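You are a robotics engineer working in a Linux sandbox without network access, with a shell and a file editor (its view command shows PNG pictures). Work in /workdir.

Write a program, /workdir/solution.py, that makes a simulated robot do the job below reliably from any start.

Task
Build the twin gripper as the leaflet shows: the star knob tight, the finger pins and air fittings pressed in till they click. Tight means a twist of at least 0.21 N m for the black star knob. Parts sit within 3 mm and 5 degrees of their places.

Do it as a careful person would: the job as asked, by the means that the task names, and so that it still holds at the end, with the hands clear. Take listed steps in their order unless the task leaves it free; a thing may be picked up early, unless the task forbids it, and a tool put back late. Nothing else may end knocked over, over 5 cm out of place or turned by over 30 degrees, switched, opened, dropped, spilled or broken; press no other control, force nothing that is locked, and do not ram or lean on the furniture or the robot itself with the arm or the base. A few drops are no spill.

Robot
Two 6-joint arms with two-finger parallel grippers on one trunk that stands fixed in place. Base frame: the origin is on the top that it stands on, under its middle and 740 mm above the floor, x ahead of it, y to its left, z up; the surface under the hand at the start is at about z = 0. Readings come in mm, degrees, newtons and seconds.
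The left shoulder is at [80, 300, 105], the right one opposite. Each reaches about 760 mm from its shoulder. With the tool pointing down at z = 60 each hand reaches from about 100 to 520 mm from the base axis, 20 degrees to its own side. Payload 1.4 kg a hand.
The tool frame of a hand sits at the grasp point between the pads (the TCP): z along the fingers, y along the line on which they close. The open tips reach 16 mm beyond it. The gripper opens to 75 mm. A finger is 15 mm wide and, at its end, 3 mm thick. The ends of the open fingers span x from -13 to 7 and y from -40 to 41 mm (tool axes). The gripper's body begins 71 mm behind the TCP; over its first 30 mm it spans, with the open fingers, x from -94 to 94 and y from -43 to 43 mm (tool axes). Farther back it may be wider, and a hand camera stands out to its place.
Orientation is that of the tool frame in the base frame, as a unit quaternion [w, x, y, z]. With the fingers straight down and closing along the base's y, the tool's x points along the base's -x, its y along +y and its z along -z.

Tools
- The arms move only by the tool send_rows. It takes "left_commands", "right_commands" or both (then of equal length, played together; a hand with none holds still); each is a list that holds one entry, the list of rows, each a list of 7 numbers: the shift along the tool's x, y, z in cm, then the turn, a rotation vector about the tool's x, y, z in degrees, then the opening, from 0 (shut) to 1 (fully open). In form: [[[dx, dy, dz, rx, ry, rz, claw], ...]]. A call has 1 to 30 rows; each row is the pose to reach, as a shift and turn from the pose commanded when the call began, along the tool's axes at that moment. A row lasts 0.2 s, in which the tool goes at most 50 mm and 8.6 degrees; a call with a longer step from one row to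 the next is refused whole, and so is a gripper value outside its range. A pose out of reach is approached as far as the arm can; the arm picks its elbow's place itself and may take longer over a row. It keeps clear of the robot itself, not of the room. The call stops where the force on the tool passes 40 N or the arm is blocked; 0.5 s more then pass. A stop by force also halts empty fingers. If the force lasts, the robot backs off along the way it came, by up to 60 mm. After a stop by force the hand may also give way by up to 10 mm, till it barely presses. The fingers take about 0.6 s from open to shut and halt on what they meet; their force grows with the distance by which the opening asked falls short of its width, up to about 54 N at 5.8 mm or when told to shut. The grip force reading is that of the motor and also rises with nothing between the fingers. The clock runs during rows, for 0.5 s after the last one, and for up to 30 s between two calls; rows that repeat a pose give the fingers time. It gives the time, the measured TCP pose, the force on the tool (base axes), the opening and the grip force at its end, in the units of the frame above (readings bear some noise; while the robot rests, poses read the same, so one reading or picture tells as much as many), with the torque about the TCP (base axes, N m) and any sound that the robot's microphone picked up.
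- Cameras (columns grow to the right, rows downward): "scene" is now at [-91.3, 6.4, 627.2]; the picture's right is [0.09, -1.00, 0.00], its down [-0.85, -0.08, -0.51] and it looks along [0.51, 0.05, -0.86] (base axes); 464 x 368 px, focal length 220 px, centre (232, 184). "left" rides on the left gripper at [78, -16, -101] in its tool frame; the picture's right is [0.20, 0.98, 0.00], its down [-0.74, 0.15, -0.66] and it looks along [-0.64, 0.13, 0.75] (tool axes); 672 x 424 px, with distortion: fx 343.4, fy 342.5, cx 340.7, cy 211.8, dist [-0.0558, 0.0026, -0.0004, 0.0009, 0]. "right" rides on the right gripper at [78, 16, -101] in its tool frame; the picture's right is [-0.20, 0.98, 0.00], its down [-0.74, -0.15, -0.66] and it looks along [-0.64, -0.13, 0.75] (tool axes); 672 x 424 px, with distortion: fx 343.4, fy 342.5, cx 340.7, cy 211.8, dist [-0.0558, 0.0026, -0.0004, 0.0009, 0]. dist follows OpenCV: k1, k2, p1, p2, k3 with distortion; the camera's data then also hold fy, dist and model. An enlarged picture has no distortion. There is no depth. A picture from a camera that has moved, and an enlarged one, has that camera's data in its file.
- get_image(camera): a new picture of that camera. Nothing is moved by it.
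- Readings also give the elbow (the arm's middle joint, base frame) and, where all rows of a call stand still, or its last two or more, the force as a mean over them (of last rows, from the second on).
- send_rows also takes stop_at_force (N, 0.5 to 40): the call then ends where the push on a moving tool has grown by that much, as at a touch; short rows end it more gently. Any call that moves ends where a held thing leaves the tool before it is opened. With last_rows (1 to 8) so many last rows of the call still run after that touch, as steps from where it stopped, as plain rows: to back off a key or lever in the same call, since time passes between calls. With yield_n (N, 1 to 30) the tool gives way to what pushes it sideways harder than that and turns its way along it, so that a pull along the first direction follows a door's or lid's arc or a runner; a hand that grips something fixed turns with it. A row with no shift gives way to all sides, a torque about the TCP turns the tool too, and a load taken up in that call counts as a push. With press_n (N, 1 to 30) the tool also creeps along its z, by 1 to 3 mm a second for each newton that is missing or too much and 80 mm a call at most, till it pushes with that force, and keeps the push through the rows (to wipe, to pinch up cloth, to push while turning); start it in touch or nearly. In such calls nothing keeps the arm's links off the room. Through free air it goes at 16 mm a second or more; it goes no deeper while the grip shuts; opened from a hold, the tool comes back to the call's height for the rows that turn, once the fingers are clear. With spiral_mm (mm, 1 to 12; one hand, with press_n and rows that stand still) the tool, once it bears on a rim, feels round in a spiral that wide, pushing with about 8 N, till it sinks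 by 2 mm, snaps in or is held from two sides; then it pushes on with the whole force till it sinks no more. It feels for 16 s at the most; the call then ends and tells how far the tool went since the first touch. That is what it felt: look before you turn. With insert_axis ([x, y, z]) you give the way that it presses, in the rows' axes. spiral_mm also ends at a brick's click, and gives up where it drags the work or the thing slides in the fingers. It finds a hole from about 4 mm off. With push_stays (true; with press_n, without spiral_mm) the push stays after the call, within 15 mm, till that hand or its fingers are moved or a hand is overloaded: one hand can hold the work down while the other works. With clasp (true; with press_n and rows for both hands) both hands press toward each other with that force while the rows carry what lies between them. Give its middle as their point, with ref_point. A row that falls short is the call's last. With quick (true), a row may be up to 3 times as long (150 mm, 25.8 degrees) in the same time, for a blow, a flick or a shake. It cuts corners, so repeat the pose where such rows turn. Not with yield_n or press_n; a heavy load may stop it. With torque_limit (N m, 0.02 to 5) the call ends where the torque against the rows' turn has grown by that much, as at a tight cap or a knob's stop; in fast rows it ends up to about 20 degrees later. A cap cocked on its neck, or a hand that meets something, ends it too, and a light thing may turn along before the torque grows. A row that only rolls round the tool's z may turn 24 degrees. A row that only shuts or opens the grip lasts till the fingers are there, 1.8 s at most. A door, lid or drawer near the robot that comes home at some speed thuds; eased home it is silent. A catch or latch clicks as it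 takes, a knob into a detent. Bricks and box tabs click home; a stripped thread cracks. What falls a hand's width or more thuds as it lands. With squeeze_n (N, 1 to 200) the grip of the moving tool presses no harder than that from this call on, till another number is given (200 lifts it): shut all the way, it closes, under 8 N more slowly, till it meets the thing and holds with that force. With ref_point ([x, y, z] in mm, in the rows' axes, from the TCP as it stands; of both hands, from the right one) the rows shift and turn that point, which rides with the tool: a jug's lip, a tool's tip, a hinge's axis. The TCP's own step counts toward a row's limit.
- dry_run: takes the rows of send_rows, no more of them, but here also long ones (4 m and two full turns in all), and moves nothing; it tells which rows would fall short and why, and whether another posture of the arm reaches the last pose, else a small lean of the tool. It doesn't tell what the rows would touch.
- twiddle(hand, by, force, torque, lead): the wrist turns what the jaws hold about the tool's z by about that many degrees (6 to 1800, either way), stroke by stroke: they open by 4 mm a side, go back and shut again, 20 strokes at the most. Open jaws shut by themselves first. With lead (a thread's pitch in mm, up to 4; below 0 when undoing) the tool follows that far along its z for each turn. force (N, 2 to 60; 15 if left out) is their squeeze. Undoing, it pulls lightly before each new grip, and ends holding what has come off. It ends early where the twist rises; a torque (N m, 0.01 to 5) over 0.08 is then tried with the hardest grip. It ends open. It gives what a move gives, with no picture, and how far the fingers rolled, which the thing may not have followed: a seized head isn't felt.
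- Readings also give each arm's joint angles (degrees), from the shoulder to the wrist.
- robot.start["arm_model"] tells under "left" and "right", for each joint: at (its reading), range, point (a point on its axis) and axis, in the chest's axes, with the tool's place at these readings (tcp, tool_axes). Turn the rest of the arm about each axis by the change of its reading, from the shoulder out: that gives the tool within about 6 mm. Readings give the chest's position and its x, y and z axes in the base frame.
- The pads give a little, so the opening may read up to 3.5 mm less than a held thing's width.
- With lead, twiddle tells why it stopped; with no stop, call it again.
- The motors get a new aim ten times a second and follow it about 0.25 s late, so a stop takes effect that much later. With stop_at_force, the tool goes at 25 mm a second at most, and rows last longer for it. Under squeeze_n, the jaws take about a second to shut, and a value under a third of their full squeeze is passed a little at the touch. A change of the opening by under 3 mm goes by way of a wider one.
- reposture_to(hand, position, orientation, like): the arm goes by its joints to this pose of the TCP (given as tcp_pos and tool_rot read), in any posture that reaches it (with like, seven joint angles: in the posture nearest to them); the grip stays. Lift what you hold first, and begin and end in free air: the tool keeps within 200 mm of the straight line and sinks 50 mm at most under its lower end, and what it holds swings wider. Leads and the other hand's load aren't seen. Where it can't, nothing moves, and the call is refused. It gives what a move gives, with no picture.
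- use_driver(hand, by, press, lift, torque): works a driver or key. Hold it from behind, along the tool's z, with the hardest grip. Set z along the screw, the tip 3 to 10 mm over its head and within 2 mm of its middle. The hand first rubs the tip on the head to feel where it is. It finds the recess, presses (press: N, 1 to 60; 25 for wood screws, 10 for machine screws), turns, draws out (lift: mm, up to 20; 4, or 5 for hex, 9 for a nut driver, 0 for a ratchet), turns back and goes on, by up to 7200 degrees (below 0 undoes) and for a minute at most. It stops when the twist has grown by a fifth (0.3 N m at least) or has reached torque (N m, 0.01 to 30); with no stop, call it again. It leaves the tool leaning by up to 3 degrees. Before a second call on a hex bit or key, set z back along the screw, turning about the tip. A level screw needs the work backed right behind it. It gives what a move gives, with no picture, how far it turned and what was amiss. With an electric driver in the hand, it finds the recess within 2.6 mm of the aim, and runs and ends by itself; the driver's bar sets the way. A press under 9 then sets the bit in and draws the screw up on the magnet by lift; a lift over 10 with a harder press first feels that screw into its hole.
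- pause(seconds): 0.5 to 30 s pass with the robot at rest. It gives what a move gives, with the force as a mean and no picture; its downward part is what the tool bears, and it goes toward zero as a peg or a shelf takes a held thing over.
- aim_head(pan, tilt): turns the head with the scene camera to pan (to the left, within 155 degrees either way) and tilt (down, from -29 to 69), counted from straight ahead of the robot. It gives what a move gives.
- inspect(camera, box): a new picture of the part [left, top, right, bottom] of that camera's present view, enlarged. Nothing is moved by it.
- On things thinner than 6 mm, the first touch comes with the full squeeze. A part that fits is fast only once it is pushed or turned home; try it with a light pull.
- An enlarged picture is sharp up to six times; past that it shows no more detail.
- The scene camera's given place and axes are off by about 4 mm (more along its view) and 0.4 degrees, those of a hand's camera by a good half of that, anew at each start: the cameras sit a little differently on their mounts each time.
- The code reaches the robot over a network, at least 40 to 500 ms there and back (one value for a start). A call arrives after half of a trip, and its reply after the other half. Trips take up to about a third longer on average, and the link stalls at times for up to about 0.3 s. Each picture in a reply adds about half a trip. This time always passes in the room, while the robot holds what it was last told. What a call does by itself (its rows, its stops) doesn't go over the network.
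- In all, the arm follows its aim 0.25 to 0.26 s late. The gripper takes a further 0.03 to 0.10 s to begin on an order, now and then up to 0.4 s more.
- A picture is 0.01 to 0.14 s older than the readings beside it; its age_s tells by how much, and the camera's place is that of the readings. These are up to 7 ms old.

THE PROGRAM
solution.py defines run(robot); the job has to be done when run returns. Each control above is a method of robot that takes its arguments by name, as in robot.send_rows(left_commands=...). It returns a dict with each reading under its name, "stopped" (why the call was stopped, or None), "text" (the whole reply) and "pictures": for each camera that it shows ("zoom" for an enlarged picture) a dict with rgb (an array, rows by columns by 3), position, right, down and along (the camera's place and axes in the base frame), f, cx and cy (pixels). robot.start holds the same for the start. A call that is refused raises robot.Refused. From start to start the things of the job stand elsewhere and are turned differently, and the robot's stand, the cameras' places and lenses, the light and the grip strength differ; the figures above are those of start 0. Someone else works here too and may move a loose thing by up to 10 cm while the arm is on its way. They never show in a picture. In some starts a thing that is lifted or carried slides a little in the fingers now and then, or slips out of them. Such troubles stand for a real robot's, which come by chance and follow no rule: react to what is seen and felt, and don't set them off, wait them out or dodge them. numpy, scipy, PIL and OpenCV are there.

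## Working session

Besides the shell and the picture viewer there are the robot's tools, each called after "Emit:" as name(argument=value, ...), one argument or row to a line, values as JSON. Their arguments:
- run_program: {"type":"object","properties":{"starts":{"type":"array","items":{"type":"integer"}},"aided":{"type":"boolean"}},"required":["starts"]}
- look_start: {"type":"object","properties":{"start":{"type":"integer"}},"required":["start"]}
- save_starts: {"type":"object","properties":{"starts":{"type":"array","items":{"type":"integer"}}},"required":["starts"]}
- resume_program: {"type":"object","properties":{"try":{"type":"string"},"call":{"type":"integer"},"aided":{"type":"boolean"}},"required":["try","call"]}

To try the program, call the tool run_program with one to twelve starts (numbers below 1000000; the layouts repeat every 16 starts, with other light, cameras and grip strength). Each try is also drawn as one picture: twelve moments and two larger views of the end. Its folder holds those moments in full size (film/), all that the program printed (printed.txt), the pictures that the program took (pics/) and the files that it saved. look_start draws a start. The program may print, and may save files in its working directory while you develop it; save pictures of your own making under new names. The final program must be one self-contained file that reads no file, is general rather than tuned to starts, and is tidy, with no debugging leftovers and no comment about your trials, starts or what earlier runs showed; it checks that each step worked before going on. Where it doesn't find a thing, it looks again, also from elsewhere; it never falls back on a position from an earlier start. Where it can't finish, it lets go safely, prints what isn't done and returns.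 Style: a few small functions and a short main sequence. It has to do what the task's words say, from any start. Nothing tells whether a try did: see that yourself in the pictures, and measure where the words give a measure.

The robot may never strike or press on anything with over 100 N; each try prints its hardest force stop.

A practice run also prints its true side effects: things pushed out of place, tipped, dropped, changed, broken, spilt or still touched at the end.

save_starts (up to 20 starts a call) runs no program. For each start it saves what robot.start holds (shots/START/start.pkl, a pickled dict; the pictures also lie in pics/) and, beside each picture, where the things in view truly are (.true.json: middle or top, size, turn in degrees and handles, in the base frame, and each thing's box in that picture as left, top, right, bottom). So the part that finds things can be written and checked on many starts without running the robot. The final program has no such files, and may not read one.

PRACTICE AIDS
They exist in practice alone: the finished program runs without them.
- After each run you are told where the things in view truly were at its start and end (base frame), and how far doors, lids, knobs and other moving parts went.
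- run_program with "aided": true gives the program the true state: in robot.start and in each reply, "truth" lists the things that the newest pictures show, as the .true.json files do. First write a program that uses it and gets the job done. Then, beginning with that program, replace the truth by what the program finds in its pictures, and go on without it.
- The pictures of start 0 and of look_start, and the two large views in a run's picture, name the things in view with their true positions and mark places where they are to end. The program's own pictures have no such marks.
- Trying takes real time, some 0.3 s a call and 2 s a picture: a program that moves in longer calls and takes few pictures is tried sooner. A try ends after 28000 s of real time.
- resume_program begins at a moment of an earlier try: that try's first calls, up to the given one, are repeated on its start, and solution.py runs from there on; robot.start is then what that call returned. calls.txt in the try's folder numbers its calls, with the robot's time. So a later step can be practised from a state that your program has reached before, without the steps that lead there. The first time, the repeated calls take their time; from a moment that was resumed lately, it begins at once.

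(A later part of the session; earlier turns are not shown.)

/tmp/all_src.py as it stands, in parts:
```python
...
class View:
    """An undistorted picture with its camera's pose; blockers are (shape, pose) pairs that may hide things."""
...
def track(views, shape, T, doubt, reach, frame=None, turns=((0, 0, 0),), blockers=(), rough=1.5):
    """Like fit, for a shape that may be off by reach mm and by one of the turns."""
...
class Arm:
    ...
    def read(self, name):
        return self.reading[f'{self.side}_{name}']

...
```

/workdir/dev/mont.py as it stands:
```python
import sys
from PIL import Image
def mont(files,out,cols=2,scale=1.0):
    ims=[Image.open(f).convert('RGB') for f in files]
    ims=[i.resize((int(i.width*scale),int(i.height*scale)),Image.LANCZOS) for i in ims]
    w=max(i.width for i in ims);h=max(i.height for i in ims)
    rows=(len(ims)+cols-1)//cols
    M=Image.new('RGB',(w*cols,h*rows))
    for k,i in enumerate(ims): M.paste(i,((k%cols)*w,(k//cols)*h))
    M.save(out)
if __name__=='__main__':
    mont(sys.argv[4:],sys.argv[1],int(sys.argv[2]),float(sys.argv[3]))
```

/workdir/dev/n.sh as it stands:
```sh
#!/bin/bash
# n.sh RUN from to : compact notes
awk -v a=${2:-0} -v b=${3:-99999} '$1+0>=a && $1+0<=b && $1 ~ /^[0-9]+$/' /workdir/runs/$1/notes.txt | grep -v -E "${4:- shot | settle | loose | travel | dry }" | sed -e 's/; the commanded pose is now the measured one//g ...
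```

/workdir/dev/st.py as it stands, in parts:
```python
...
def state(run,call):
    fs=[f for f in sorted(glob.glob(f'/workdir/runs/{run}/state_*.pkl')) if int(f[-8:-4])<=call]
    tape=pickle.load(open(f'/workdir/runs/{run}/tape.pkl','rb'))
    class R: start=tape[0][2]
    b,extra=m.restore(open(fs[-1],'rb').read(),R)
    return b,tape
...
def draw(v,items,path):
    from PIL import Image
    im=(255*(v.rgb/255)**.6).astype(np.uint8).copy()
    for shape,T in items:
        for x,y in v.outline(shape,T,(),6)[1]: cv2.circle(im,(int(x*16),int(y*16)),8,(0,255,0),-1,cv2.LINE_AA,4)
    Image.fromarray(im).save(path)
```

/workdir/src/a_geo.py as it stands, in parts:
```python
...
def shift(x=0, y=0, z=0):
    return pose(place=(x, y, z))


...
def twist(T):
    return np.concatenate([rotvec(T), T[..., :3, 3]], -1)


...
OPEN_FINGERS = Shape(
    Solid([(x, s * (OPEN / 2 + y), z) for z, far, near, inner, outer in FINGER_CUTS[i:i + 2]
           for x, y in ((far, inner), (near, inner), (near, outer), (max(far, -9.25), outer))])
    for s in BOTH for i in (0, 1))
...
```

```bash
cd /workdir; cat dev/tr.sh; for s in 53 56 57; do echo "=== $s"; dev/tr.sh 033_start$s 6 6; done 2>&1 | cut -c1-210
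```

```text
#!/bin/bash
# tr.sh RUN [n lines before] [max troubles]: context of troubles
grep -v -E " shot | loose | dry " /workdir/runs/$1/notes.txt | grep -m ${3:-2} -B${2:-7} TROUBLE | sed -e 's/; the commanded pose is now the measured one//g' -e 's/  */ /g' -e 's/since the first touch//; s/send_rows //' | cut -c1-170
=== 53
 51 settle [0.11 2.03 0.83] [ 0.11 -0.16 -0.02] [0.11 2.03 0.83]
 53 sight gripper unit 0.90 0.96 [-0.15 -0.35 0.53 -0.82 -1.16 -0.2 ]
 53 settle [-1.06 1.2 -7.78] [-0.21 0.34 0.51] 0
 54 settle [ 0.3 -0.25 -0.04] [-0.04 0.03 0.1 ] [ 0.3 -0.24 -0.04]
 55 gripped 39.60 59.20 [180. -0.16 -0.08 0.08 -0.38 45.54]
 56 > {} ['stopped in row 5 (left hand): the held thing left the tool'] F [-1.0, -0.4, 1.1] w 0.00 t 155.80
 56 TROUBLE the left arm was stopped in row 5 (left hand): the held thing left the tool
--
 156 PLAN clamp bar 0 left ('left', 10, 23.9, 0) 0.86 [368.38 187.93 5.49]
 157 travel left [367.53 186.14 75. ] 1 0.00
 159 settle [ -0.24 2.73 -11.02] [0.84 0.7 0.31] 0
 160 settle [-1.7 1.16 -2.55] [ 0.16 0.56 -0.14] [-1.7 1.16 -2.55]
 161 settle [-1.2 -0.06 -0.44] [-0.04 0.45 -0.3 ] [-2.56 0.87 -2.48]
 163 sight clamp bar 0.27 0.00 [ 1.83 -0.41 -0.06 3.52 -4.07 5.78]
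 163 TROUBLE the clamp bar has gone
=== 56
 42 travel right [184.22 37.72 116.52] 1 2.00
 44 sight right 0.31 0.89 [-0.09 0.02 -0.41 0.22 7.42 3.78] [-0.11 0.07 0.23 0.34 3.28 -0.02]
 44 errors [ 0.37 0.6 0.5 0.65 0.79 -3.08 -0.12 -1.17 0. 4.4 6.11 -6.8 ] 3.44
 44 travel right [ 248.3 -432.02 190. ] 1 2.00
 47 PLAN gripper unit 0 right ('right', 10, 30, 1) 1.57 [173.09 154.84 25.44]
 48 travel right [178.88 155.38 75. ] 1 -1.40
 51 TROUBLE the gripper unit is not where it was
 52 travel right [ 248.3 -432.02 190. ] 1 2.00
 56 PLAN gripper unit 0 left ('left', 10, 40, 3) 0.78 [297.51 256.63 26.73]
 57 travel left [300.94 257.47 75. ] 1 0.00
 59 TROUBLE the gripper unit is not where it was
--
 520 TAP air fitting 0 [-0.07 -0.11 -0.02 0.07 0.38 11.5 ]
 521 push False [-0.5, 1.2, 7.7]
 521 settle [-0.12 -0.97 6.07] [-0.92 0.61 -0.25] 0
 522 settle [-0.81 0.02 5.86] [-0.01 0.25 -0.11] [-0.66 0.03 5.87]
 523 settle [0.77 1.68 4.02] [ 0.56 -0.2 0.04] [-0.01 1.4 9.92]
 524 settle [0.34 0.29 4.04] [ 0.55 -0.45 0.05] [ 0.08 1.38 13.99]
 525 TROUBLE the right hand is held back
 527 load 0.77 [-1.42 -0.44 -0.24 -0.06 0.02 0.14]
 545 spots []
 545 TROUBLE there is no place for the air fitting
 547 load 0.78 [-0.13 0.13 -0.67 -0.08 0.01 0.07]
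 565 spots []
 565 TROUBLE there is no place for the air fitting
 567 load 0.75 [-0.08 0.06 -0.75 -0.04 0.01 0. ]
 585 spots []
 585 TROUBLE there is no place for the air fitting
=== 57
 556 settle [ 0.73 -0.76 0.71] [ 0.08 -0.22 -0.17] [ 0.35 -0.6 3.08]
 557 settle [ 0.32 -0.89 0.9 ] [-0.02 -0.16 -0.16] [ 0.5 -1.33 3.84]
 558 settle [ 0.15 -0.59 0.38] [ 0.08 -0.23 0.08] [ 0.55 -1.76 4.04]
 559 gripped 12.40 53.00 [ 85.65 148.05 7.21 -4. -0.07 30.72]
 560 travel right [239.31 43.82 78.95] 4 0.00
 561 > {} ['heard: thud', 'stopped in row 9 (right hand): the held thing left the tool'] F [0.2, -0.9, -1.0] w 0.00 t 1138.60
 561 TROUBLE the right arm was stopped in row 9 (right hand): the held thing left the tool
--
 667 approach [-0.05 0.44 0.13] [-0.02 0.04 -0.05]
 672 TAP air fitting 0 [-0.06 0.01 -0.12 0.01 -0.8 9.66]
 673 push False [-1.9, 0.3, 4.4]
 673 settle [-1.15 -0.12 8.45] [-0.68 1.52 0.97] 0
 674 settle [-2.03 -0.82 7.67] [-0.12 -0.24 -0.22] [-2.17 -0.73 7.65]
 675 settle [ 2.25 -0.34 6.17] [ 0.06 -1.06 -0.48] [-0.52 -1.03 13.67]
 676 TROUBLE the left hand is held back
--
 729 sight air fitting 0.95 0.81 [ 0.53 -0.06 -0.53 0.53 -0.64 2.23]
 729 settle [ 0.88 0.32 -5.26] [ 0.23 0.48 -0.2 ] 0
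 730 settle [ 0.22 -0.75 -0.01] [ 0.11 -0.08 -0.2 ] [ 0.2 -0.78 -0. ]
 731 gripped 12.40 53.00 [ 85.29 148.27 7.38 -3.71 -0.71 31.16]
 732 travel left [239.55 42.08 79.32] 4 0.00
 733 > {} ['heard: thud', 'stopped in row 10 (left hand): the held thing left the tool'] F [-1.5, 0.9, -0.5] w 0.00 t 1383.70
 733 TROUBLE the left arm was stopped in row 10 (left hand): the held thing left the tool
```

```bash
cd /workdir; dev/n.sh 033_start56 20 66 "settle|approach| dry " 230; echo; dev/n.sh 033_start56 490 640 "settle| shot |loose" 200 | cut -c1-200 | awk '!/ dry /|| c++<4'
```

```text
 20 fixed fixture 0.26 [224.53 19.8 5.4 ]
 20 fixed holder 0.31 [ 264.21 -184.54 7.85]
 20 fixed holder 0.28 [ 170.3 -165.64 6.25]
 21 loose unit 173,155,25 s0.96 t1; unit 292,256,25 s0.93 t1; bar 191,-95,5 s0.92 t0; knob 112,9,10 s0.81 t0; pin 241,117,18 s0.91 t0; pin 354,-162,18 s0.91 t0; pin 100,103,18 s0.91 t0; pin 218,-185,18 s0.91 t0; ting 273,-67,15 s0
 21 travel left [276.19 141.83 147.24] 1 2.00
 24 sight left 0.41 0.79 [ 0.38 2.78 0.71 3.11 11.33 -4.46] [ 0.04 -0.08 -0.08 2.06 1.28 4.51]
 24 shot 1 cal
 24 errors [ 1.26 -1.79 0.26 -1.1 1.29 0.28 0.02 -0.04 -0.01 -8.53 -3.24 -0.6 ] 0.06
 24 travel left [201.24 49.93 120.3 ] 1 2.00
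 26 sight left 0.45 0.70 [-0.95 -1.58 -0.71 4.2 -1.49 11.8 ] [ 0.04 -0.08 -0.07 2.11 1.18 4.86]
 26 shot 2 cal
 26 errors [ -1.24 0.73 -1.43 -1.42 -0.42 -1.88 0.41 -0.48 0.01 -20.17 0.32 -1.97] 0.83
 26 travel left [164.2 137.96 147.24] 1 2.00
 28 sight left 0.47 0.82 [-0.31 -0.95 0.03 1.78 -2.45 0.53] [ 0.04 -0.07 -0.05 2.13 1.08 5.17]
 28 shot 3 cal
 28 errors [ -0.39 0.2 -3.18 0.44 -0.63 -0.92 1.26 -0.24 0. -15.56 4.64 -7.24] 0.93
 28 travel left [206.51 38.09 124.8 ] 1 2.00
 30 sight left 0.47 0.77 [ 0.51 0.15 0.43 1.3 2.26 -0.13] [ 0.02 -0.07 -0.05 2.14 1.03 5.17]
 30 shot 4 cal
 30 errors [ -0.66 0.34 -2.87 0.22 -0.6 -1.3 0.86 -0.36 0.01 -17. 2.74 -7.4 ] 1.34
 30 travel left [184.84 -0.11 117.21] 1 2.00
 32 sight left 0.44 0.80 [-0.21 -0.56 0.07 0.29 0.52 0.21] [-0. -0.06 -0.04 2.13 0.99 5.17]
 32 shot 5 cal
 32 errors [ -0.68 0.46 -2.84 0.16 -0.6 -1.34 0.86 -0.24 0.01 -17.18 2.51 -6.3 ] 1.28
 32 travel left [248.3 431.82 190. ] 1 2.00
 33 travel right [282.49 -98.76 146.68] 1 2.00
 36 sight right 0.27 0.86 [ 1.97 1.37 -3.05 7.87 0.67 10.47] [0. 0. 0. 0. 0. 0.]
 36 shot 6 cal
 36 errors [ 2.22 0.49 0.55 -0.4 2.1 -1.34 -0.03 -0.02 0.02 -1.64 2.01 -0.38] 0.03
 36 travel right [ 226.93 -112.22 146.68] 1 2.00
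 38 sight right 0.27 0.83 [ 0.31 0.21 -0.03 -2.77 0.25 1.3 ] [0. 0. 0. 0. 0. 0.]
 38 shot 7 cal
 38 errors [ 1.67 -0.99 2.01 -0.17 2.31 -2.01 0.11 0.06 0.01 1.58 10.24 0.83] 0.57
 38 travel right [202.79 -11.42 119.47] 1 2.00
 40 sight right 0.29 0.76 [ 0.67 -0.63 0.59 -2.14 1.23 10.26] [0. 0. 0. 0. 0. 0.]
 40 shot 8 cal
 40 errors [ 0. 1.44 -0.09 0.11 0.95 -3.38 -0.1 -0.78 -0. -3.77 5.6 -2.48] 2.24
 40 travel right [124.86 -67.03 146.68] 1 2.00
 42 sight right 0.33 0.83 [ 0.28 -0.72 0.03 -6.72 3.89 -0.51] [-0.09 0.05 0.18 0.29 3.15 0.47]
 42 shot 9 cal
 42 errors [ 0.36 -0.33 1.07 0.67 0.95 -3.04 -0.3 -0.86 0. 4.39 8.19 -5.57] 2.09
 42 travel right [184.22 37.72 116.52] 1 2.00
 44 sight right 0.31 0.89 [-0.09 0.02 -0.41 0.22 7.42 3.78] [-0.11 0.07 0.23 0.34 3.28 -0.02]
 44 shot 10 cal
 44 errors [ 0.37 0.6 0.5 0.65 0.79 -3.08 -0.12 -1.17 0. 4.4 6.11 -6.8 ] 3.44
 44 travel right [ 248.3 -432.02 190. ] 1 2.00
 47 PLAN gripper unit 0 right ('right', 10, 30, 1) 1.57 [173.09 154.84 25.44]
 48 travel right [178.88 155.38 75. ] 1 -1.40
 51 loose unit 298,257,27 s0.88 t0; unit 187,160,27 s0.85 t0; bar 191,-95,5 s0.92 t0; knob 112,9,10 s0.81 t0; pin 101,103,20 s0.92 t0; pin 245,118,19 s0.83 t0; pin 354,-162,18 s0.91 t0; pin 218,-185,18 s0.91 t0; ting 273,-67,15 s0
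 51 shot 11 glance
 51 TROUBLE the gripper unit is not where it was
 52 travel right [ 248.3 -432.02 190. ] 1 2.00
 56 PLAN gripper unit 0 left ('left', 10, 40, 3) 0.78 [297.51 256.63 26.73]
 57 travel left [300.94 257.47 75. ] 1 0.00
 59 loose unit 283,205,27 s0.91 t1; unit 187,160,27 s0.85 t0; bar 191,-95,5 s0.92 t0; knob 112,9,10 s0.81 t0; pin 101,103,20 s0.92 t0; pin 354,-162,18 s0.91 t0; pin 218,-185,18 s0.91 t0; pin 245,118,19 s0.83 t0; ting 273,-67,15 s0
 59 shot 12 glance
 59 TROUBLE the gripper unit is not where it was
 60 travel left [248.3 431.82 190. ] 1 2.00
 63 PLAN gripper unit 0 left ('left', 10, 40, 3) 0.86 [283.5 204.73 26.85]
 63 travel left [286.77 205.53 75. ] 1 0.00
 65 loose unit 283,204,27 s0.90 t1; unit 187,160,27 s0.85 t0; bar 191,-95,5 s0.92 t0; knob 112,9,10 s0.81 t0; pin 101,103,20 s0.92 t0; pin 354,-162,18 s0.91 t0; pin 218,-185,18 s0.91 t0; pin 245,118,19 s0.83 t0; ting 273,-67,15 s0
 65 shot 13 glance

 490 travel right [356.11 -64.65 75. ] 1 0.00
 496 sight air fitting 0.93 0.72 [ 0.22 -0.07 5.76 -0.49 -0.88 3.65]
 504 gripped 12.60 50.00 [ 109.52 -142.77 -0.27 0.46 0.19 31.76]
 505 travel right [186.75 44.88 79.76] 3 0.00
 507 load 0.70 [5.93 0.11 0.06 1.11 2.69 0.5 ]
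 508 seat 0.68 [ 0.08 0.25 0.21 -0.26 -6.5 2.12]
 510 load 0.71 [-0.36 0.01 -0.46 0.09 0.06 -0.14]
 511 seat 0.49 [ 0.65 0.98 0.19 -0.88 -5.43 0.9 ]
 511 approach [-1.24 -1.59 -7.49] [-1.37 0.74 -0.14]
 512 approach [-0.06 -0.88 -1.84] [ 0.1 0.14 -0.1 ]
 513 approach [-0.1 -0.89 0.27] [ 0.21 -0.09 0.03]
 514 approach [-0.78 0.63 0.87] [-0.02 -0.3 0.27]
 515 approach [ 0.63 -0.97 -0.79] [-0.12 0.14 -0.22]
 516 approach [-0.02 0.27 0.59] [-0.13 -0.08 0.03]
 520 TAP air fitting 0 [-0.07 -0.11 -0.02 0.07 0.38 11.5 ]
 521 push False [-0.5, 1.2, 7.7]
 525 TROUBLE the right hand is held back
 527 load 0.77 [-1.42 -0.44 -0.24 -0.06 0.02 0.14]
 528 dry [ 123.08 -102.51 31.95] right hand would fall short: row 1, 2 (row 1: joint 6 at its end (1 is at the shoulder); short by 353.0 mm and 165.0 degrees; another posture of the arm reaches the la
 529 dry [123.91 -14.38 31.95] right hand would fall short: row 1, 2 (row 1: joint 6 at its end (1 is at the shoulder); short by 353.0 mm and 165.0 degrees; another posture of the arm reaches the last
 530 dry [123.94 74.58 31.95] right hand would fall short: row 1, 2 (row 1: joint 6 at its end (1 is at the shoulder); short by 353.0 mm and 165.0 degrees; another posture of the arm reaches the last 
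 531 dry [342.67 -63.2 31.95] right hand would fall short: row 1, 2, 3, 4, 5, 6 (row 1: joint 6 at its end (1 is at the shoulder); short by 353.0 mm and 165.0 degrees; another posture of the arm reach
 545 spots []
 545 TROUBLE there is no place for the air fitting
 547 load 0.78 [-0.13 0.13 -0.67 -0.08 0.01 0.07]
 565 spots []
 565 TROUBLE there is no place for the air fitting
 567 load 0.75 [-0.08 0.06 -0.75 -0.04 0.01 0. ]
 585 spots []
 585 TROUBLE there is no place for the air fitting
 587 load 0.76 [-0.08 0.08 -0.67 -0.06 0.02 0.04]
```

```bash
cd /workdir; dev/n.sh 033_start57 520 860 "settle|approach| dry | shot " 170 | grep -v travel
```

```text
 524 TAP air fitting 1 [ 0.31 0.3 -0.07 -1.09 0.97 10.14]
 525 push False [-1.8, 0.2, 5.4]
 529 load 0.81 [-0.47 0.29 -0.45 0.14 0.08 -0.15]
 530 seat 0.73 [-0.24 -0.41 -0.35 -1.13 1.38 0.66]
 539 TAP air fitting 2 [-0.21 0.36 -0.14 -0.5 -1.03 8.88]
 540 > {} ['heard: snap'] F [-0.4, -0.6, 0.4] w 12.40 t 1095.20
 540 push True [-0.4, -0.6, 0.4]
 545 PLAN air fitting 1 right ('right', -10, 14, 0) 1.19 [393.36 -19.8 15. ]
 548 loose ting 391,-22,14 s0.80 t0
 551 sight air fitting 0.97 0.80 [-0.17 0.05 1.62 0.36 0.82 1.97]
 559 gripped 12.40 53.00 [ 85.65 148.05 7.21 -4. -0.07 30.72]
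 561 > {} ['heard: thud', 'stopped in row 9 (right hand): the held thing left the tool'] F [0.2, -0.9, -1.0] w 0.00 t 1138.60
 561 TROUBLE the right arm was stopped in row 9 (right hand): the held thing left the tool
 576 loose ting 440,69,7 s0.83 t90
 579 PLAN air fitting None left ('left', -80, 14, 0) 0.88 [440.4 68.63 6.79]
 582 loose ting 442,73,6 s0.78 t90
 586 sight air fitting 0.82 0.61 [ 0.56 -0.13 5.4 -1.19 1.09 -1.02]
 588 gripped 12.70 52.70 [-137.68 0.01 -115.61 -19.2 -0.1 14.15]
 590 load 0.89 [ 0.12 -0.03 -0.14 -0.38 0.03 -0.72]
 626 spots ['12.5 403,157 t90', '11.1 165,-75 t90', '10.7 401,289 t90', '10.2 450,210 t90', '13.6 353,197 t90', '9.1 446,289 t90', '11.7 401,199 t90', '14.7 356,289 t90',
 628 loose 
 630 load 0.87 [ 0.16 -0.05 -0.09 0.1 -0. -0.16]
 646 PLAN air fitting 1 left ('left', -40, 14, 0) 4.10 [435. 30. 7.02]
 649 loose ting 435,29,6 s0.78 t90
 653 sight air fitting 0.96 0.78 [ 0.1 0.26 -0.15 -0.28 -3.34 -2.89]
 656 gripped 12.40 52.90 [169.05 0.07 61.72 -11.24 0.59 28.75]
 660 load 0.86 [ 0.34 0.17 -0.2 -0.4 -0.6 -0.01]
 661 seat 0.78 [ 1.13 0.11 0.38 0.2 -2.66 0.77]
 663 load 0.85 [-0.05 -0.02 -0.08 -0.09 0.02 0.11]
 664 seat 0.78 [ 1.01 0.09 0.35 -0.14 -2.87 0.84]
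 672 TAP air fitting 0 [-0.06 0.01 -0.12 0.01 -0.8 9.66]
 673 push False [-1.9, 0.3, 4.4]
 676 TROUBLE the left hand is held back
 678 load 0.88 [ 0.16 -0.02 -0.2 0.01 0.01 -0.01]
 705 spots ['5.1 345,300 t0', '5.0 210,165 t0', '5.3 390,300 t0', '5.7 390,300 t0', '5.5 300,300 t0', '6.2 390,255 t0']
 707 loose 
 709 load 0.87 [ 0.13 0.03 -0.28 0.16 -0.02 -0.25]
 723 PLAN air fitting 1 left ('left', -10, 14, 0) 0.44 [210. 165. 15.2]
 726 loose ting 211,171,15 s0.77 t0
 729 sight air fitting 0.95 0.81 [ 0.53 -0.06 -0.53 0.53 -0.64 2.23]
 731 gripped 12.40 53.00 [ 85.29 148.27 7.38 -3.71 -0.71 31.16]
 733 > {} ['heard: thud', 'stopped in row 10 (left hand): the held thing left the tool'] F [-1.5, 0.9, -0.5] w 0.00 t 1383.70
 733 TROUBLE the left arm was stopped in row 10 (left hand): the held thing left the tool
 748 loose ting 205,168,7 s0.76 t90
 751 PLAN air fitting None left ('left', -90, 14, 0) 0.73 [204.73 167.95 6.95]
 754 loose ting 204,165,6 s0.76 t90
 757 sight air fitting 0.86 0.48 [ 0.45 -1.02 -1.7 -1.3 1.29 -0.96]
 761 gripped 12.70 52.90 [-127.28 -0.19 -127.17 -19.63 -0.28 11.21]
 763 load 0.85 [-0.02 -0.25 0.08 -0.46 0.23 0.72]
 803 spots ['12.5 403,157 t90', '13.4 353,197 t90', '10.6 401,289 t90', '14.5 356,289 t90', '11.6 401,199 t90', '12.9 157,17 t90', '9.0 446,289 t90', '12.4 353,242 t90', 
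 805 loose 
 807 load 0.79 [ 0.06 0.07 -0.27 -0. 0. 0.01]
 820 PLAN air fitting 1 left ('left', -40, 14, 0) 4.28 [435. 300. 7.02]
 823 loose ting 437,298,6 s0.73 t90
 827 sight air fitting 0.95 0.77 [-0.07 -0.05 -1.14 -0.94 -3.35 1.7 ]
 832 gripped 12.40 53.50 [168.93 0.21 61.74 -11.75 0.38 27.78]
 836 load 0.88 [-0.21 0.19 -0.13 -0.08 -0.38 -0.39]
 837 seat 0.77 [ 1.07 0.11 0.38 0.04 -2.68 0.53]
 839 load 0.84 [-0.04 0.01 0. -0.06 0.01 0.1 ]
 840 seat 0.72 [ 0.61 0.48 0.21 -0.21 -3.33 0.39]
 854 TAP air fitting 0 [-0.04 -0.02 -0.25 0.04 -0.7 9.06]
 855 > {} ['heard: snap'] F [-2.5, 0.8, 2.0] w 12.40 t 1555.80
 855 push True [-2.5, 0.8, 2.0]
 859 END 1568.40 2231.00
```

```bash
cd /workdir; for s in 58 61 62; do echo "=== $s"; grep -v -E " loose | dry | settle " runs/033_start$s/notes.txt | grep -B7 TROUBLE | cut -c1-150; done; grep -E "loose" runs/033_start53/notes.txt | sed -n 4,8p | cut -c1-100;  grep -E "loose" runs/033_start62/notes.txt | sed -n 3,7p | cut -c1-100; echo; for s in 53 54 55 56 57 58 59 60 61 62 63 64; do echo $s $(grep -E " sight (left|right)" runs/033_start$s/notes.txt | awk '{printf "%s/%s ", $4,$5}') $(grep errors runs/033_start$s/notes.txt | awk 'NR%5==0{print $NF}'); done
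```

```text
=== 58
 166 sight clamp bar 0.94 0.85 [ 2.28  0.94  0.28 -1.86  0.17  1.28]
 166   shot 31 sight
 166 seated [ 2.28  0.94  0.28 -1.86  0.17  1.28]
 166 travel left [248.5  431.92 190.  ] 2 -1.59
 168 PLAN star knob 0 left ('left', 0, 30.5, 0) 0.75 [463.42 175.86  10.03]
 169 travel left [462.86 175.82  75.  ] 1 0.00
 171   shot 32 glance
 171 TROUBLE the star knob is not where it was
=== 61
 260   shot 39 load
 261 seat 0.62 [ 0.5  -0.15  0.44 -2.18  0.75  0.62]
 261   shot 40 seat
 263 load 0.41 [-0.01 -0.12 -0.1  -0.04 -0.01  0.05]
 263   shot 41 load
 263 load 0.42 [-0.01 -0.11 -0.06 -0.05 -0.01  0.06]
 263   shot 42 load
 263 TROUBLE the star knob was not seen in the fingers
--
 326   shot 48 sight
 328 gripped 28.90 53.80 [  23.31 -178.38    0.58    0.45    0.18   21.46]
 329 travel right [272.53 -25.94 110.96] 3 0.00
 331 load 0.42 [ 0.02 -1.16 -0.45 -1.03 -0.02 -0.81]
 331   shot 49 load
 331 load 0.43 [ 0.01 -1.16 -0.46 -1.03 -0.02 -0.81]
 331   shot 50 load
 331 TROUBLE the star knob was not seen in the fingers
=== 62
 132 seated [ 0.06 -0.05 -0.08  0.13 -0.4  -1.12]
 132 travel left [248.4  432.02 190.  ] 1 -0.07
 134 PLAN clamp bar 0 left ('left', 20, 23.9, 0) 0.90 [376.42 188.94   5.11]
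 135 travel left [374.72 192.47  75.  ] 1 0.00
 137   shot 27 glance
 140 sight clamp bar 0.25 0.00 [-0.66  0.64 -1.13 -5.25  6.97  6.11]
 140   shot 28 sight
 140 TROUBLE the clamp bar has gone
--
 231   shot 40 load
 232 seat 0.62 [ 0.52 -0.66  0.03 -1.12 -0.19  0.86]
 232   shot 41 seat
 235 load 0.43 [-0.13 -0.09 -0.23  0.03 -0.   -0.01]
 235   shot 42 load
 235 load 0.43 [-0.1  -0.1  -0.2   0.02 -0.    0.  ]
 235   shot 43 load
 235 TROUBLE the star knob was not seen in the fingers
  78 loose unit 221,350,25 s0.91 t1; unit 251,178,25 s0.95 t1;  bar 368,188,5 s0.92 t0; knob 66,137,
 121 loose unit 247,176,26 s0.87 t0;  bar 368,188,5 s0.92 t0; knob 66,137,10 s0.92 t0;  pin 385,-116
 159 loose  bar 365,191,5 s0.87 t1; knob 66,137,10 s0.92 t0;  pin 385,-116,18 s0.92 t0;  pin 151,-12
 177 loose  bar 385,109,6 s0.93 t0; knob 61,137,10 s0.82 t0;  pin 147,-124,18 s0.94 t0;  pin 448,-16
 183 loose  bar 389,107,4 s0.81 t1; knob 61,137,10 s0.82 t0;  pin 147,-124,18 s0.94 t0;  pin 448,-16
  89 loose unit 311,94,25 s0.86 t0;  bar 376,189,5 s0.91 t0; knob 124,-37,10 s0.85 t0;  pin 369,-54,
 137 loose  bar 376,187,5 s0.87 t1; knob 124,-37,10 s0.85 t0;  pin 369,-54,18 s0.91 t0;  pin 444,-34
 154 loose  bar 412,232,5 s0.92 t0; knob 125,-36,10 s0.83 t0;  pin 374,-54,18 s0.93 t0;  pin 445,-34
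 159 loose  bar 411,229,4 s0.89 t0; knob 125,-36,10 s0.83 t0;  pin 374,-54,18 s0.93 t0;  pin 445,-34
 222 loose knob 124,-35,11 s0.61 t0;  pin 213,-133,18 s0.82 t0;  pin 374,-54,18 s0.93 t0;  pin 445,-

53 0.45/0.88 0.50/0.88 0.50/0.90 0.46/0.89 0.46/0.83 0.48/0.88 0.45/0.82 0.50/0.88 0.45/0.91 0.47/0.86 0.81 1.08
54 0.43/0.79 0.49/0.80 0.50/0.84 0.46/0.82 0.44/0.82 0.46/0.79 0.48/0.83 0.46/0.86 0.45/0.80 0.48/0.90 0.89 1.37
55 0.45/0.88 0.44/0.91 0.44/0.83 0.49/0.83 0.47/0.91 0.41/0.90 0.50/0.88 0.47/0.93 0.44/0.95 0.50/0.83 1.20 1.38
56 0.41/0.79 0.45/0.70 0.47/0.82 0.47/0.77 0.44/0.80 0.27/0.86 0.27/0.83 0.29/0.76 0.33/0.83 0.31/0.89 1.28 3.44
57 0.45/0.89 0.42/0.85 0.50/0.82 0.49/0.89 0.44/0.85 0.36/0.85 0.43/0.85 0.47/0.77 0.45/0.85 0.41/0.81 0.79 0.96
58 0.45/0.94 0.51/0.86 0.50/0.90 0.49/0.81 0.47/0.89 0.44/0.85 0.46/0.86 0.45/0.87 0.44/0.77 0.50/0.88 1.09 1.81
59 0.48/0.90 0.42/0.93 0.45/0.81 0.47/0.85 0.44/0.94 0.43/0.73 0.45/0.80 0.44/0.84 0.50/0.82 0.49/0.85 1.35 1.45
60 0.43/0.91 0.49/0.86 0.50/0.89 0.50/0.88 0.49/0.80 0.45/0.87 0.44/0.89 0.44/0.89 0.44/0.85 0.49/0.91 0.80 1.09
61 0.47/0.90 0.48/0.80 0.51/0.87 0.49/0.79 0.49/0.82 0.43/0.86 0.48/0.81 0.45/0.82 0.49/0.79 0.45/0.86 1.53 1.02
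62 0.43/0.88 0.43/0.88 0.46/0.82 0.47/0.84 0.45/0.89 0.46/0.86 0.46/0.83 0.47/0.85 0.50/0.79 0.45/0.87 1.22 1.30
63 0.45/0.91 0.46/0.90 0.47/0.82 0.51/0.91 0.47/0.82 0.42/0.82 0.45/0.80 0.44/0.80 0.46/0.77 0.45/0.83 0.87 1.28
64 0.44/0.87 0.49/0.83 0.51/0.86 0.48/0.81 0.46/0.82 0.52/0.85 0.50/0.83 0.50/0.88 0.45/0.91 0.49/0.87 0.82 1.21
```

```bash
cd /workdir/runs/033_start56; python3 ../../dev/mont.py /tmp/m.png 2 1.2 v006_cal.jpg v008_cal.jpg v009_cal.jpg v010_cal.jpg
```

```text
(no output)
```

View /tmp/m.png

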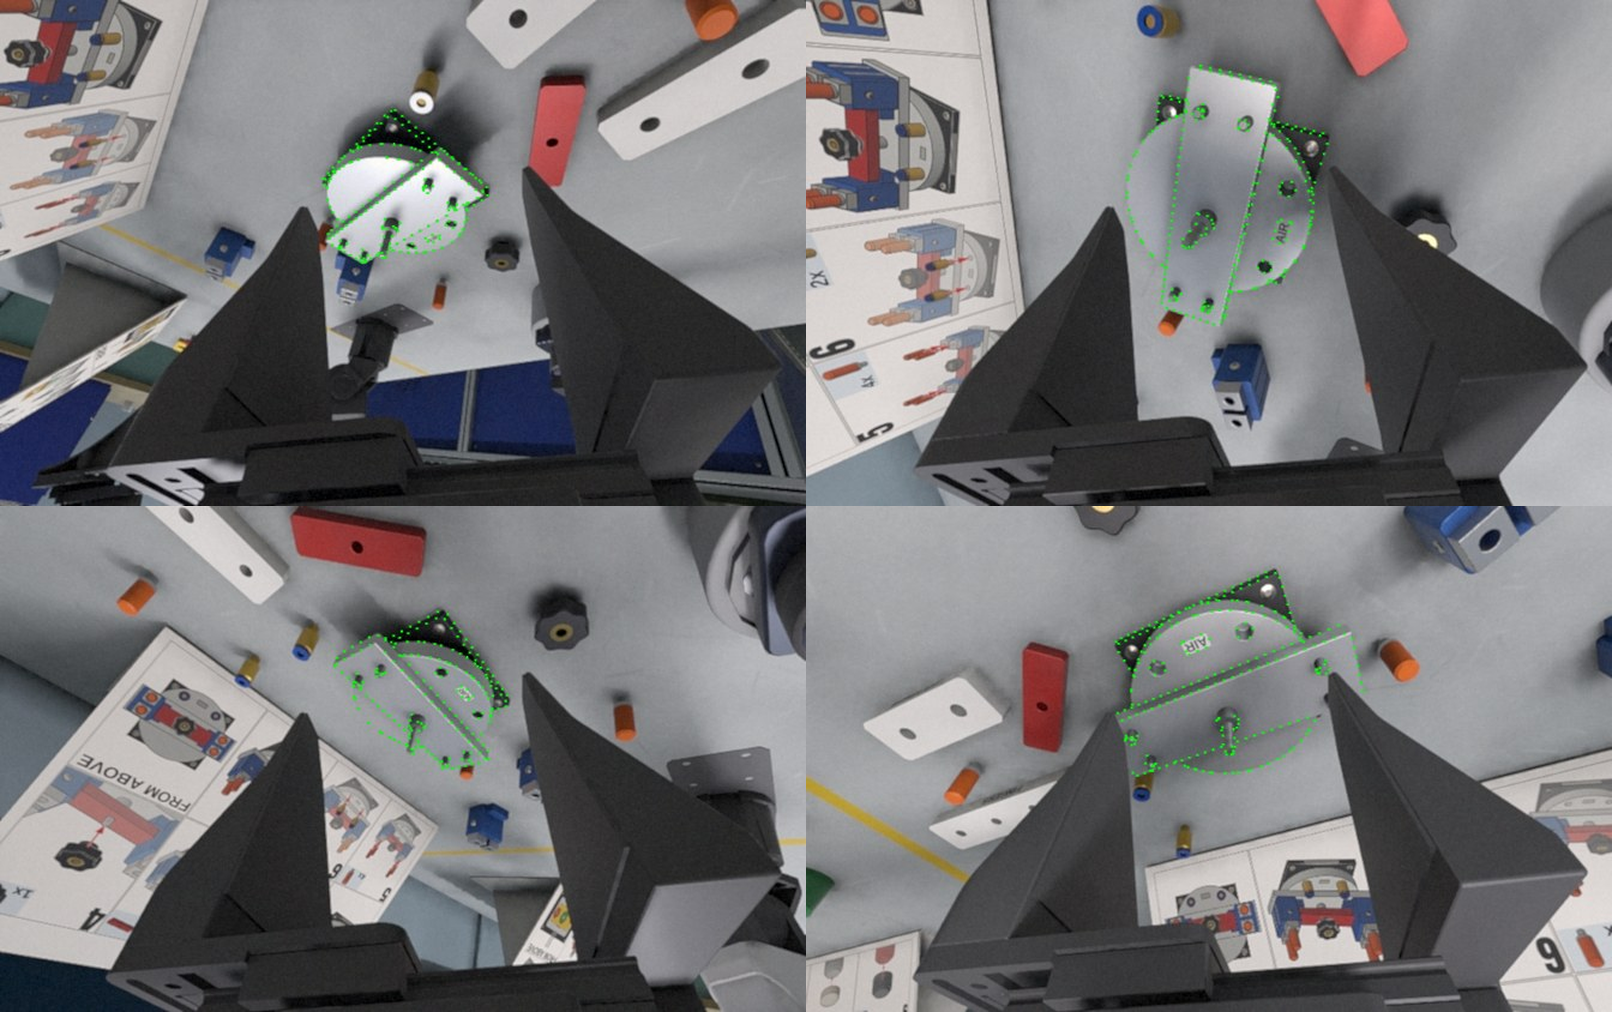

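```bash
cd /workdir; cat > /tmp/q.py <<'E'
exec(open('/workdir/dev/st.py').read())
np.set_printoptions(linewidth=220,suppress=True,precision=2)
run='033_start56'
b,t=state(run,50)
arm=b.arms[1]
k=0
for c in (36,38,40,42,44):
    pic=t[c][2]['pictures']['zoom']; v=View(pic); tool=v.camera@inv(arm.mount)
    for doubt,reach,rough in (((0.17,)*3+(3,)*3,8,1.5),((0.3,)*3+(4,)*3,8,3),((1,)*3+(6,)*3,12,4)):
        T,share=track([v],OPEN_FINGERS,tool,doubt,reach,tool,rough=rough)
        print(c,round(share,2),twist(inv(arm.mount)@inv(T)@v.camera))
        if c==38: draw(v,[(OPEN_FINGERS,T)],f'/tmp/f{k}.png'); k+=1
    if c==38: draw(v,[(OPEN_FINGERS,tool)],f'/tmp/f{k}.png')
E
python3 /tmp/q.py; python3 dev/mont.py /tmp/m.png 2 1.2 /tmp/f0.png /tmp/f1.png /tmp/f2.png /tmp/f3.png
```

```text
36 0.27 [-0.1   0.06  0.19  0.07  3.11  1.2 ]
36 0.27 [-0.25  0.13  0.25  0.35  3.06 -0.46]
36 0.27 [ -5.44  -5.82  -1.59  14.29 -11.74   6.24]
38 0.27 [-0.11  0.07  0.24  0.32  3.29  0.24]
38 0.28 [-0.2   0.17  0.39  0.94  3.67 -3.07]
38 0.4 [ -3.64 -11.62   2.08  26.55  -6.71  16.92]
40 0.29 [-0.1   0.08  0.2   0.08  3.19  0.9 ]
40 0.3 [-0.17  0.16  0.28  0.    3.17  0.6 ]
40 0.35 [ -4.04 -11.72   2.36  26.92  -5.02  12.8 ]
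42 0.33 [-0.09  0.05  0.18  0.29  3.15  0.47]
42 0.32 [-0.23  0.18  0.24  0.24  3.12 -0.59]
42 0.33 [-0.65 -0.13  0.21  1.15  2.11 -0.68]
44 0.3 [-0.06  0.04  0.14  0.11  3.32  0.79]
44 0.29 [-0.08 -0.14 -0.02 -3.41  8.41 -2.05]
44 0.4 [ -3.79 -11.8    2.26  27.01  -4.89  13.41]
```

View /tmp/m.png

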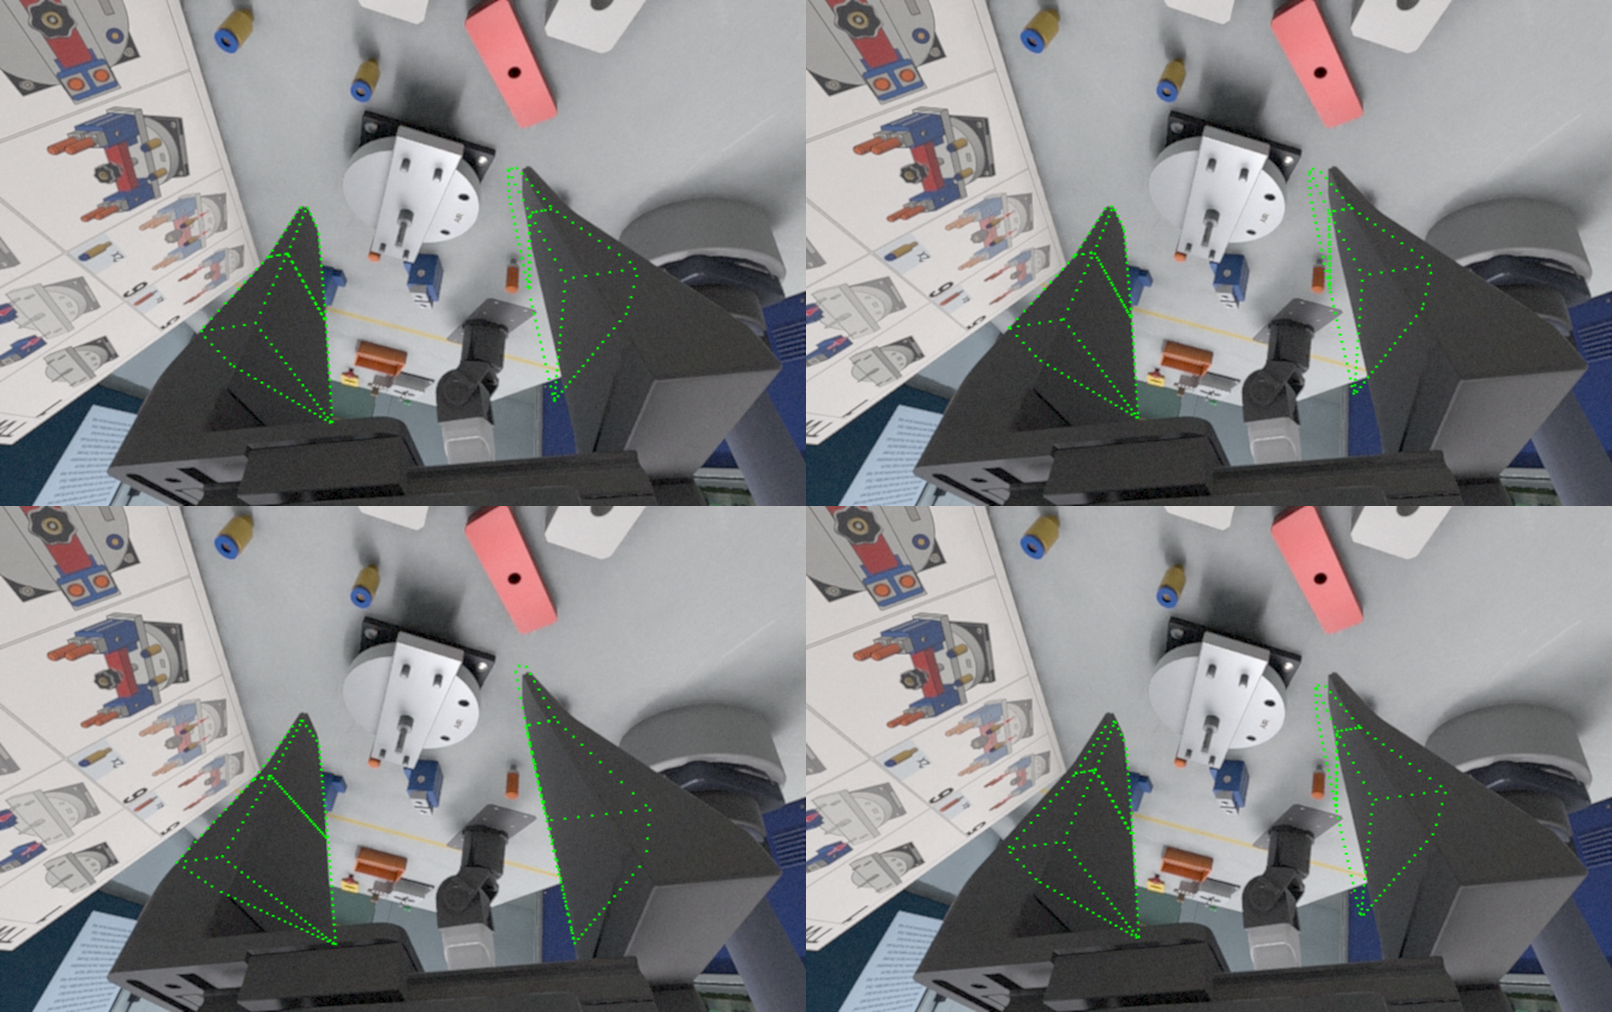

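```bash
cd /workdir; cat > /tmp/q.py <<'E'
exec(open('/workdir/dev/st.py').read())
np.set_printoptions(linewidth=220,suppress=True,precision=2)
for s in range(53,65):
    run=f'033_start{s}'
    b,t=state(run,60)
    notes=[l.split() for l in open(f'/workdir/runs/{run}/notes.txt') if ' sight left' in l or ' sight right' in l]
    for arm in b.arms:
        out=[]
        for l in [l for l in notes if l[2]==arm.side]:
            v=View(t[int(l[0])][2]['pictures']['zoom']); tool=v.camera@inv(arm.mount)
            T,share=max((track([v],OPEN_FINGERS,U,(0.17,)*3+(3,)*3,8,U) for U in [shift(*far*v.camera[:3,2])@tool for far in (-10,-5,0,5,10)]),key=lambda f:f[1])
            out.append(np.r_[share,twist(inv(arm.mount)@inv(T)@v.camera)])
        out=np.array(out); print(s,arm.side,out[:,0],np.median(out[:,1:],0),out[:,4:].std(0),'old',twist(arm.lens)[3:],flush=True)
E
time python3 /tmp/q.py; grep -h -A12 "PLAN star" runs/033_start*/notes.txt >/dev/null; for s in 53 54 55 56 57 58 59 61 62 63 64; do echo $s $(awk '/PLAN/{k=$3} /^ *[0-9]+ load /{if(k=="star")printf "%s ",$3}' runs/033_start$s/notes.txt) '|' $(grep "sight star" runs/033_start$s/notes.txt | awk '{printf "%s/%s ",$5,$6}'); done; python3 - <<'E'
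import glob,collections,numpy as np
d=collections.defaultdict(list)
for f in glob.glob('/workdir/runs/033*/notes.txt'):
    k=None
    for l in open(f):
        w=l.split()
        if len(w)<3: continue
        if w[1]=='PLAN': k=w[3]
        if w[1]=='load': d['load',k].append(float(w[2]))
        if w[1]=='seat': d['seat',k].append(float(w[2]))
        if w[1]=='sight' and w[2] not in('left','right'): d['sight',w[3]].append(float(w[4])); d['like',w[3]].append(float(w[5]))
for k in sorted(d,key=str): print(k,len(d[k]),np.percentile(d[k],[0,3,10,50,90]).round(2))
E
```

```text
53 left [0.46 0.5  0.51 0.47 0.46] [ 0.1  -0.09 -0.1  -1.38 -0.42 -0.76] [0.06 0.04 0.02] old [-1.3  -0.3  -0.82]
53 right [0.48 0.45 0.5  0.45 0.48] [ 0.07  0.13  0.09 -3.21 -2.21  3.18] [0.04 0.04 0.07] old [-3.43 -2.14  3.18]
54 left [0.43 0.49 0.51 0.47 0.45] [ 0.03 -0.07 -0.23 -2.11  1.   -4.5 ] [0.05 0.05 0.05] old [-2.11  1.05 -4.54]
54 right [0.47 0.48 0.46 0.46 0.49] [ 0.07  0.07  0.12  0.43 -3.26 -3.06] [0.09 0.06 0.07] old [ 0.35 -3.19 -3.06]
55 left [0.45 0.45 0.46 0.49 0.47] [ 0.1  -0.08 -0.12 -1.59 -0.72 -1.61] [0.03 0.05 0.09] old [-1.49 -0.61 -1.64]
55 right [0.41 0.5  0.48 0.44 0.5 ] [0.02 0.13 0.26 1.83 0.23 1.27] [0.02 0.04 0.03] old [1.73 0.26 1.23]
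56 left [0.47 0.45 0.47 0.47 0.43] [-0.01 -0.02 -0.04  2.03  0.97  5.19] [0.04 0.04 0.04] old [2.13 0.99 5.17]
56 right [0.43 0.43 0.49 0.47 0.47] [-0.07  0.06 -0.01 -1.8   2.1   8.49] [0.07 0.05 0.07] old [ 0.34  3.28 -0.02]
57 left [0.45 0.42 0.49 0.5  0.43] [-0.15 -0.05 -0.07  1.7   0.66  1.04] [0.06 0.05 0.05] old [1.82 0.49 1.06]
57 right [0.44 0.43 0.47 0.45 0.42] [ 0.15  0.03 -0.01 -2.    0.07  6.41] [0.05 0.03 0.05] old [-2.12  0.22  6.39]
58 left [0.45 0.51 0.51 0.5  0.47] [ 0.04  0.02 -0.02  0.59  1.18  0.11] [0.07 0.03 0.07] old [0.53 1.21 0.08]
58 right [0.45 0.47 0.46 0.45 0.5 ] [ 0.09  0.11  0.11 -0.92 -0.88 -1.5 ] [0.09 0.08 0.1 ] old [-1.08 -0.76 -1.5 ]
53 0.72 0.71 0.63 0.61 0.59 | 0.72/0.68 0.63/0.55 0.70/0.77 0.63/0.59 0.69/0.61 0.66/0.62 0.65/0.57 0.71/0.54 0.67/0.68 0.66/0.53 0.69/0.60 0.67/0.66
54 0.61 0.60 | 0.69/0.50 0.63/0.67 0.58/0.58 0.64/0.58 0.55/0.61 0.66/0.61 0.59/0.57 0.61/0.67 0.56/0.59 0.60/0.63
55 0.65 0.64 | 0.62/0.57 0.63/0.46 0.68/0.75 0.68/0.66 0.63/0.63 0.67/0.62 0.62/0.62 0.67/0.65 0.61/0.61 0.64/0.60 0.67/0.65
56 0.55 0.57 0.55 | 0.67/0.61 0.63/0.79 0.63/0.75 0.59/0.70 0.64/0.73 0.63/0.73 0.62/0.72 0.60/0.61 0.62/0.68 0.61/0.68
57 0.66 0.63 | 0.64/0.63 0.69/0.80 0.66/0.70 0.69/0.70 0.67/0.74 0.69/0.68 0.67/0.69 0.67/0.65 0.66/0.66 0.69/0.61 0.64/0.75
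58 0.63 0.60 | 0.66/0.62 0.65/0.71 0.65/0.58 0.61/0.63 0.66/0.62 0.64/0.67 0.66/0.64 0.62/0.65 0.67/0.66 0.61/0.61
59 0.60 0.52 | 0.64/0.56 0.64/0.69 0.56/0.56 0.59/0.61 0.52/0.57 0.58/0.59 0.59/0.60 0.61/0.63 0.63/0.63 0.59/0.61
61 0.49 0.41 0.42 0.45 0.45 0.60 0.42 0.43 0.44 0.44 0.60 0.51 0.51 | 0.53/0.32 0.59/0.61 0.61/0.46 0.50/0.46 0.53/0.30 0.58/0.43 0.57/0.39 0.54/0.41 0.59/0.42 0.55/0.50 0.51/0.43 0.52/0.49
62 0.57 0.43 0.43 0.56 0.50 0.59 0.57 | 0.50/0.36 0.56/0.52 0.68/0.63 0.58/0.52 0.59/0.54 0.62/0.51 0.57/0.54 0.57/0.55 0.56/0.50 0.61/0.58 0.59/0.54
63 0.55 0.50 0.61 0.58 | 0.59/0.59 0.63/0.58 0.72/0.69 0.65/0.63 0.63/0.68 0.60/0.65 0.65/0.66 0.62/0.61 0.61/0.57 0.64/0.65 0.62/0.60 0.63/0.71
64 0.65 0.65 | 0.67/0.54 0.66/0.79 0.64/0.64 0.68/0.70 0.68/0.64 0.64/0.74 0.63/0.57 0.64/0.64 0.66/0.66 0.63/0.63
('like', 'bar') 27 [0.   0.   0.82 0.87 0.9 ]
('like', 'fitting') 28 [0.41 0.47 0.57 0.79 0.83]
('like', 'knob') 120 [0.3  0.38 0.49 0.62 0.71]
('like', 'pin') 45 [0.9  0.91 0.96 0.98 0.99]
('like', 'unit') 52 [0.75 0.87 0.88 0.89 0.93]
('load', 'bar') 31 [0.75 0.78 0.8  0.84 0.9 ]
('load', 'fitting') 64 [0.67 0.68 0.73 0.86 0.94]
('load', 'knob') 44 [0.41 0.42 0.43 0.57 0.65]
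('load', 'pin') 92 [0.6  0.65 0.66 0.71 0.87]
('load', 'unit') 53 [0.67 0.69 0.72 0.79 0.86]
('load', None) 2 [0.94 0.94 0.94 0.94 0.95]
('seat', 'bar') 31 [0.74 0.74 0.75 0.8  0.84]
('seat', 'fitting') 53 [0.44 0.5  0.57 0.67 0.74]
('seat', 'knob') 26 [0.59 0.6  0.61 0.7  0.76]
('seat', 'pin') 90 [0.65 0.67 0.68 0.72 0.8 ]
('seat', 'unit') 49 [0.56 0.65 0.71 0.79 0.84]
('sight', 'bar') 27 [0.25 0.27 0.71 0.83 0.95]
('sight', 'fitting') 28 [0.82 0.85 0.87 0.94 0.96]
('sight', 'knob') 120 [0.12 0.52 0.56 0.63 0.68]
('sight', 'pin') 45 [0.72 0.72 0.74 0.81 0.87]
('sight', 'unit') 52 [0.66 0.68 0.74 0.82 0.87]Traceback (most recent call last):
  File "/tmp/q.py", line 5, in <module>
    b,t=state(run,60)
        ~~~~~^^^^^^^^
  File "<string>", line 9, in state
IndexError: list index out of range

real	0m17.412s
user	0m16.454s
sys	0m1.013s
```

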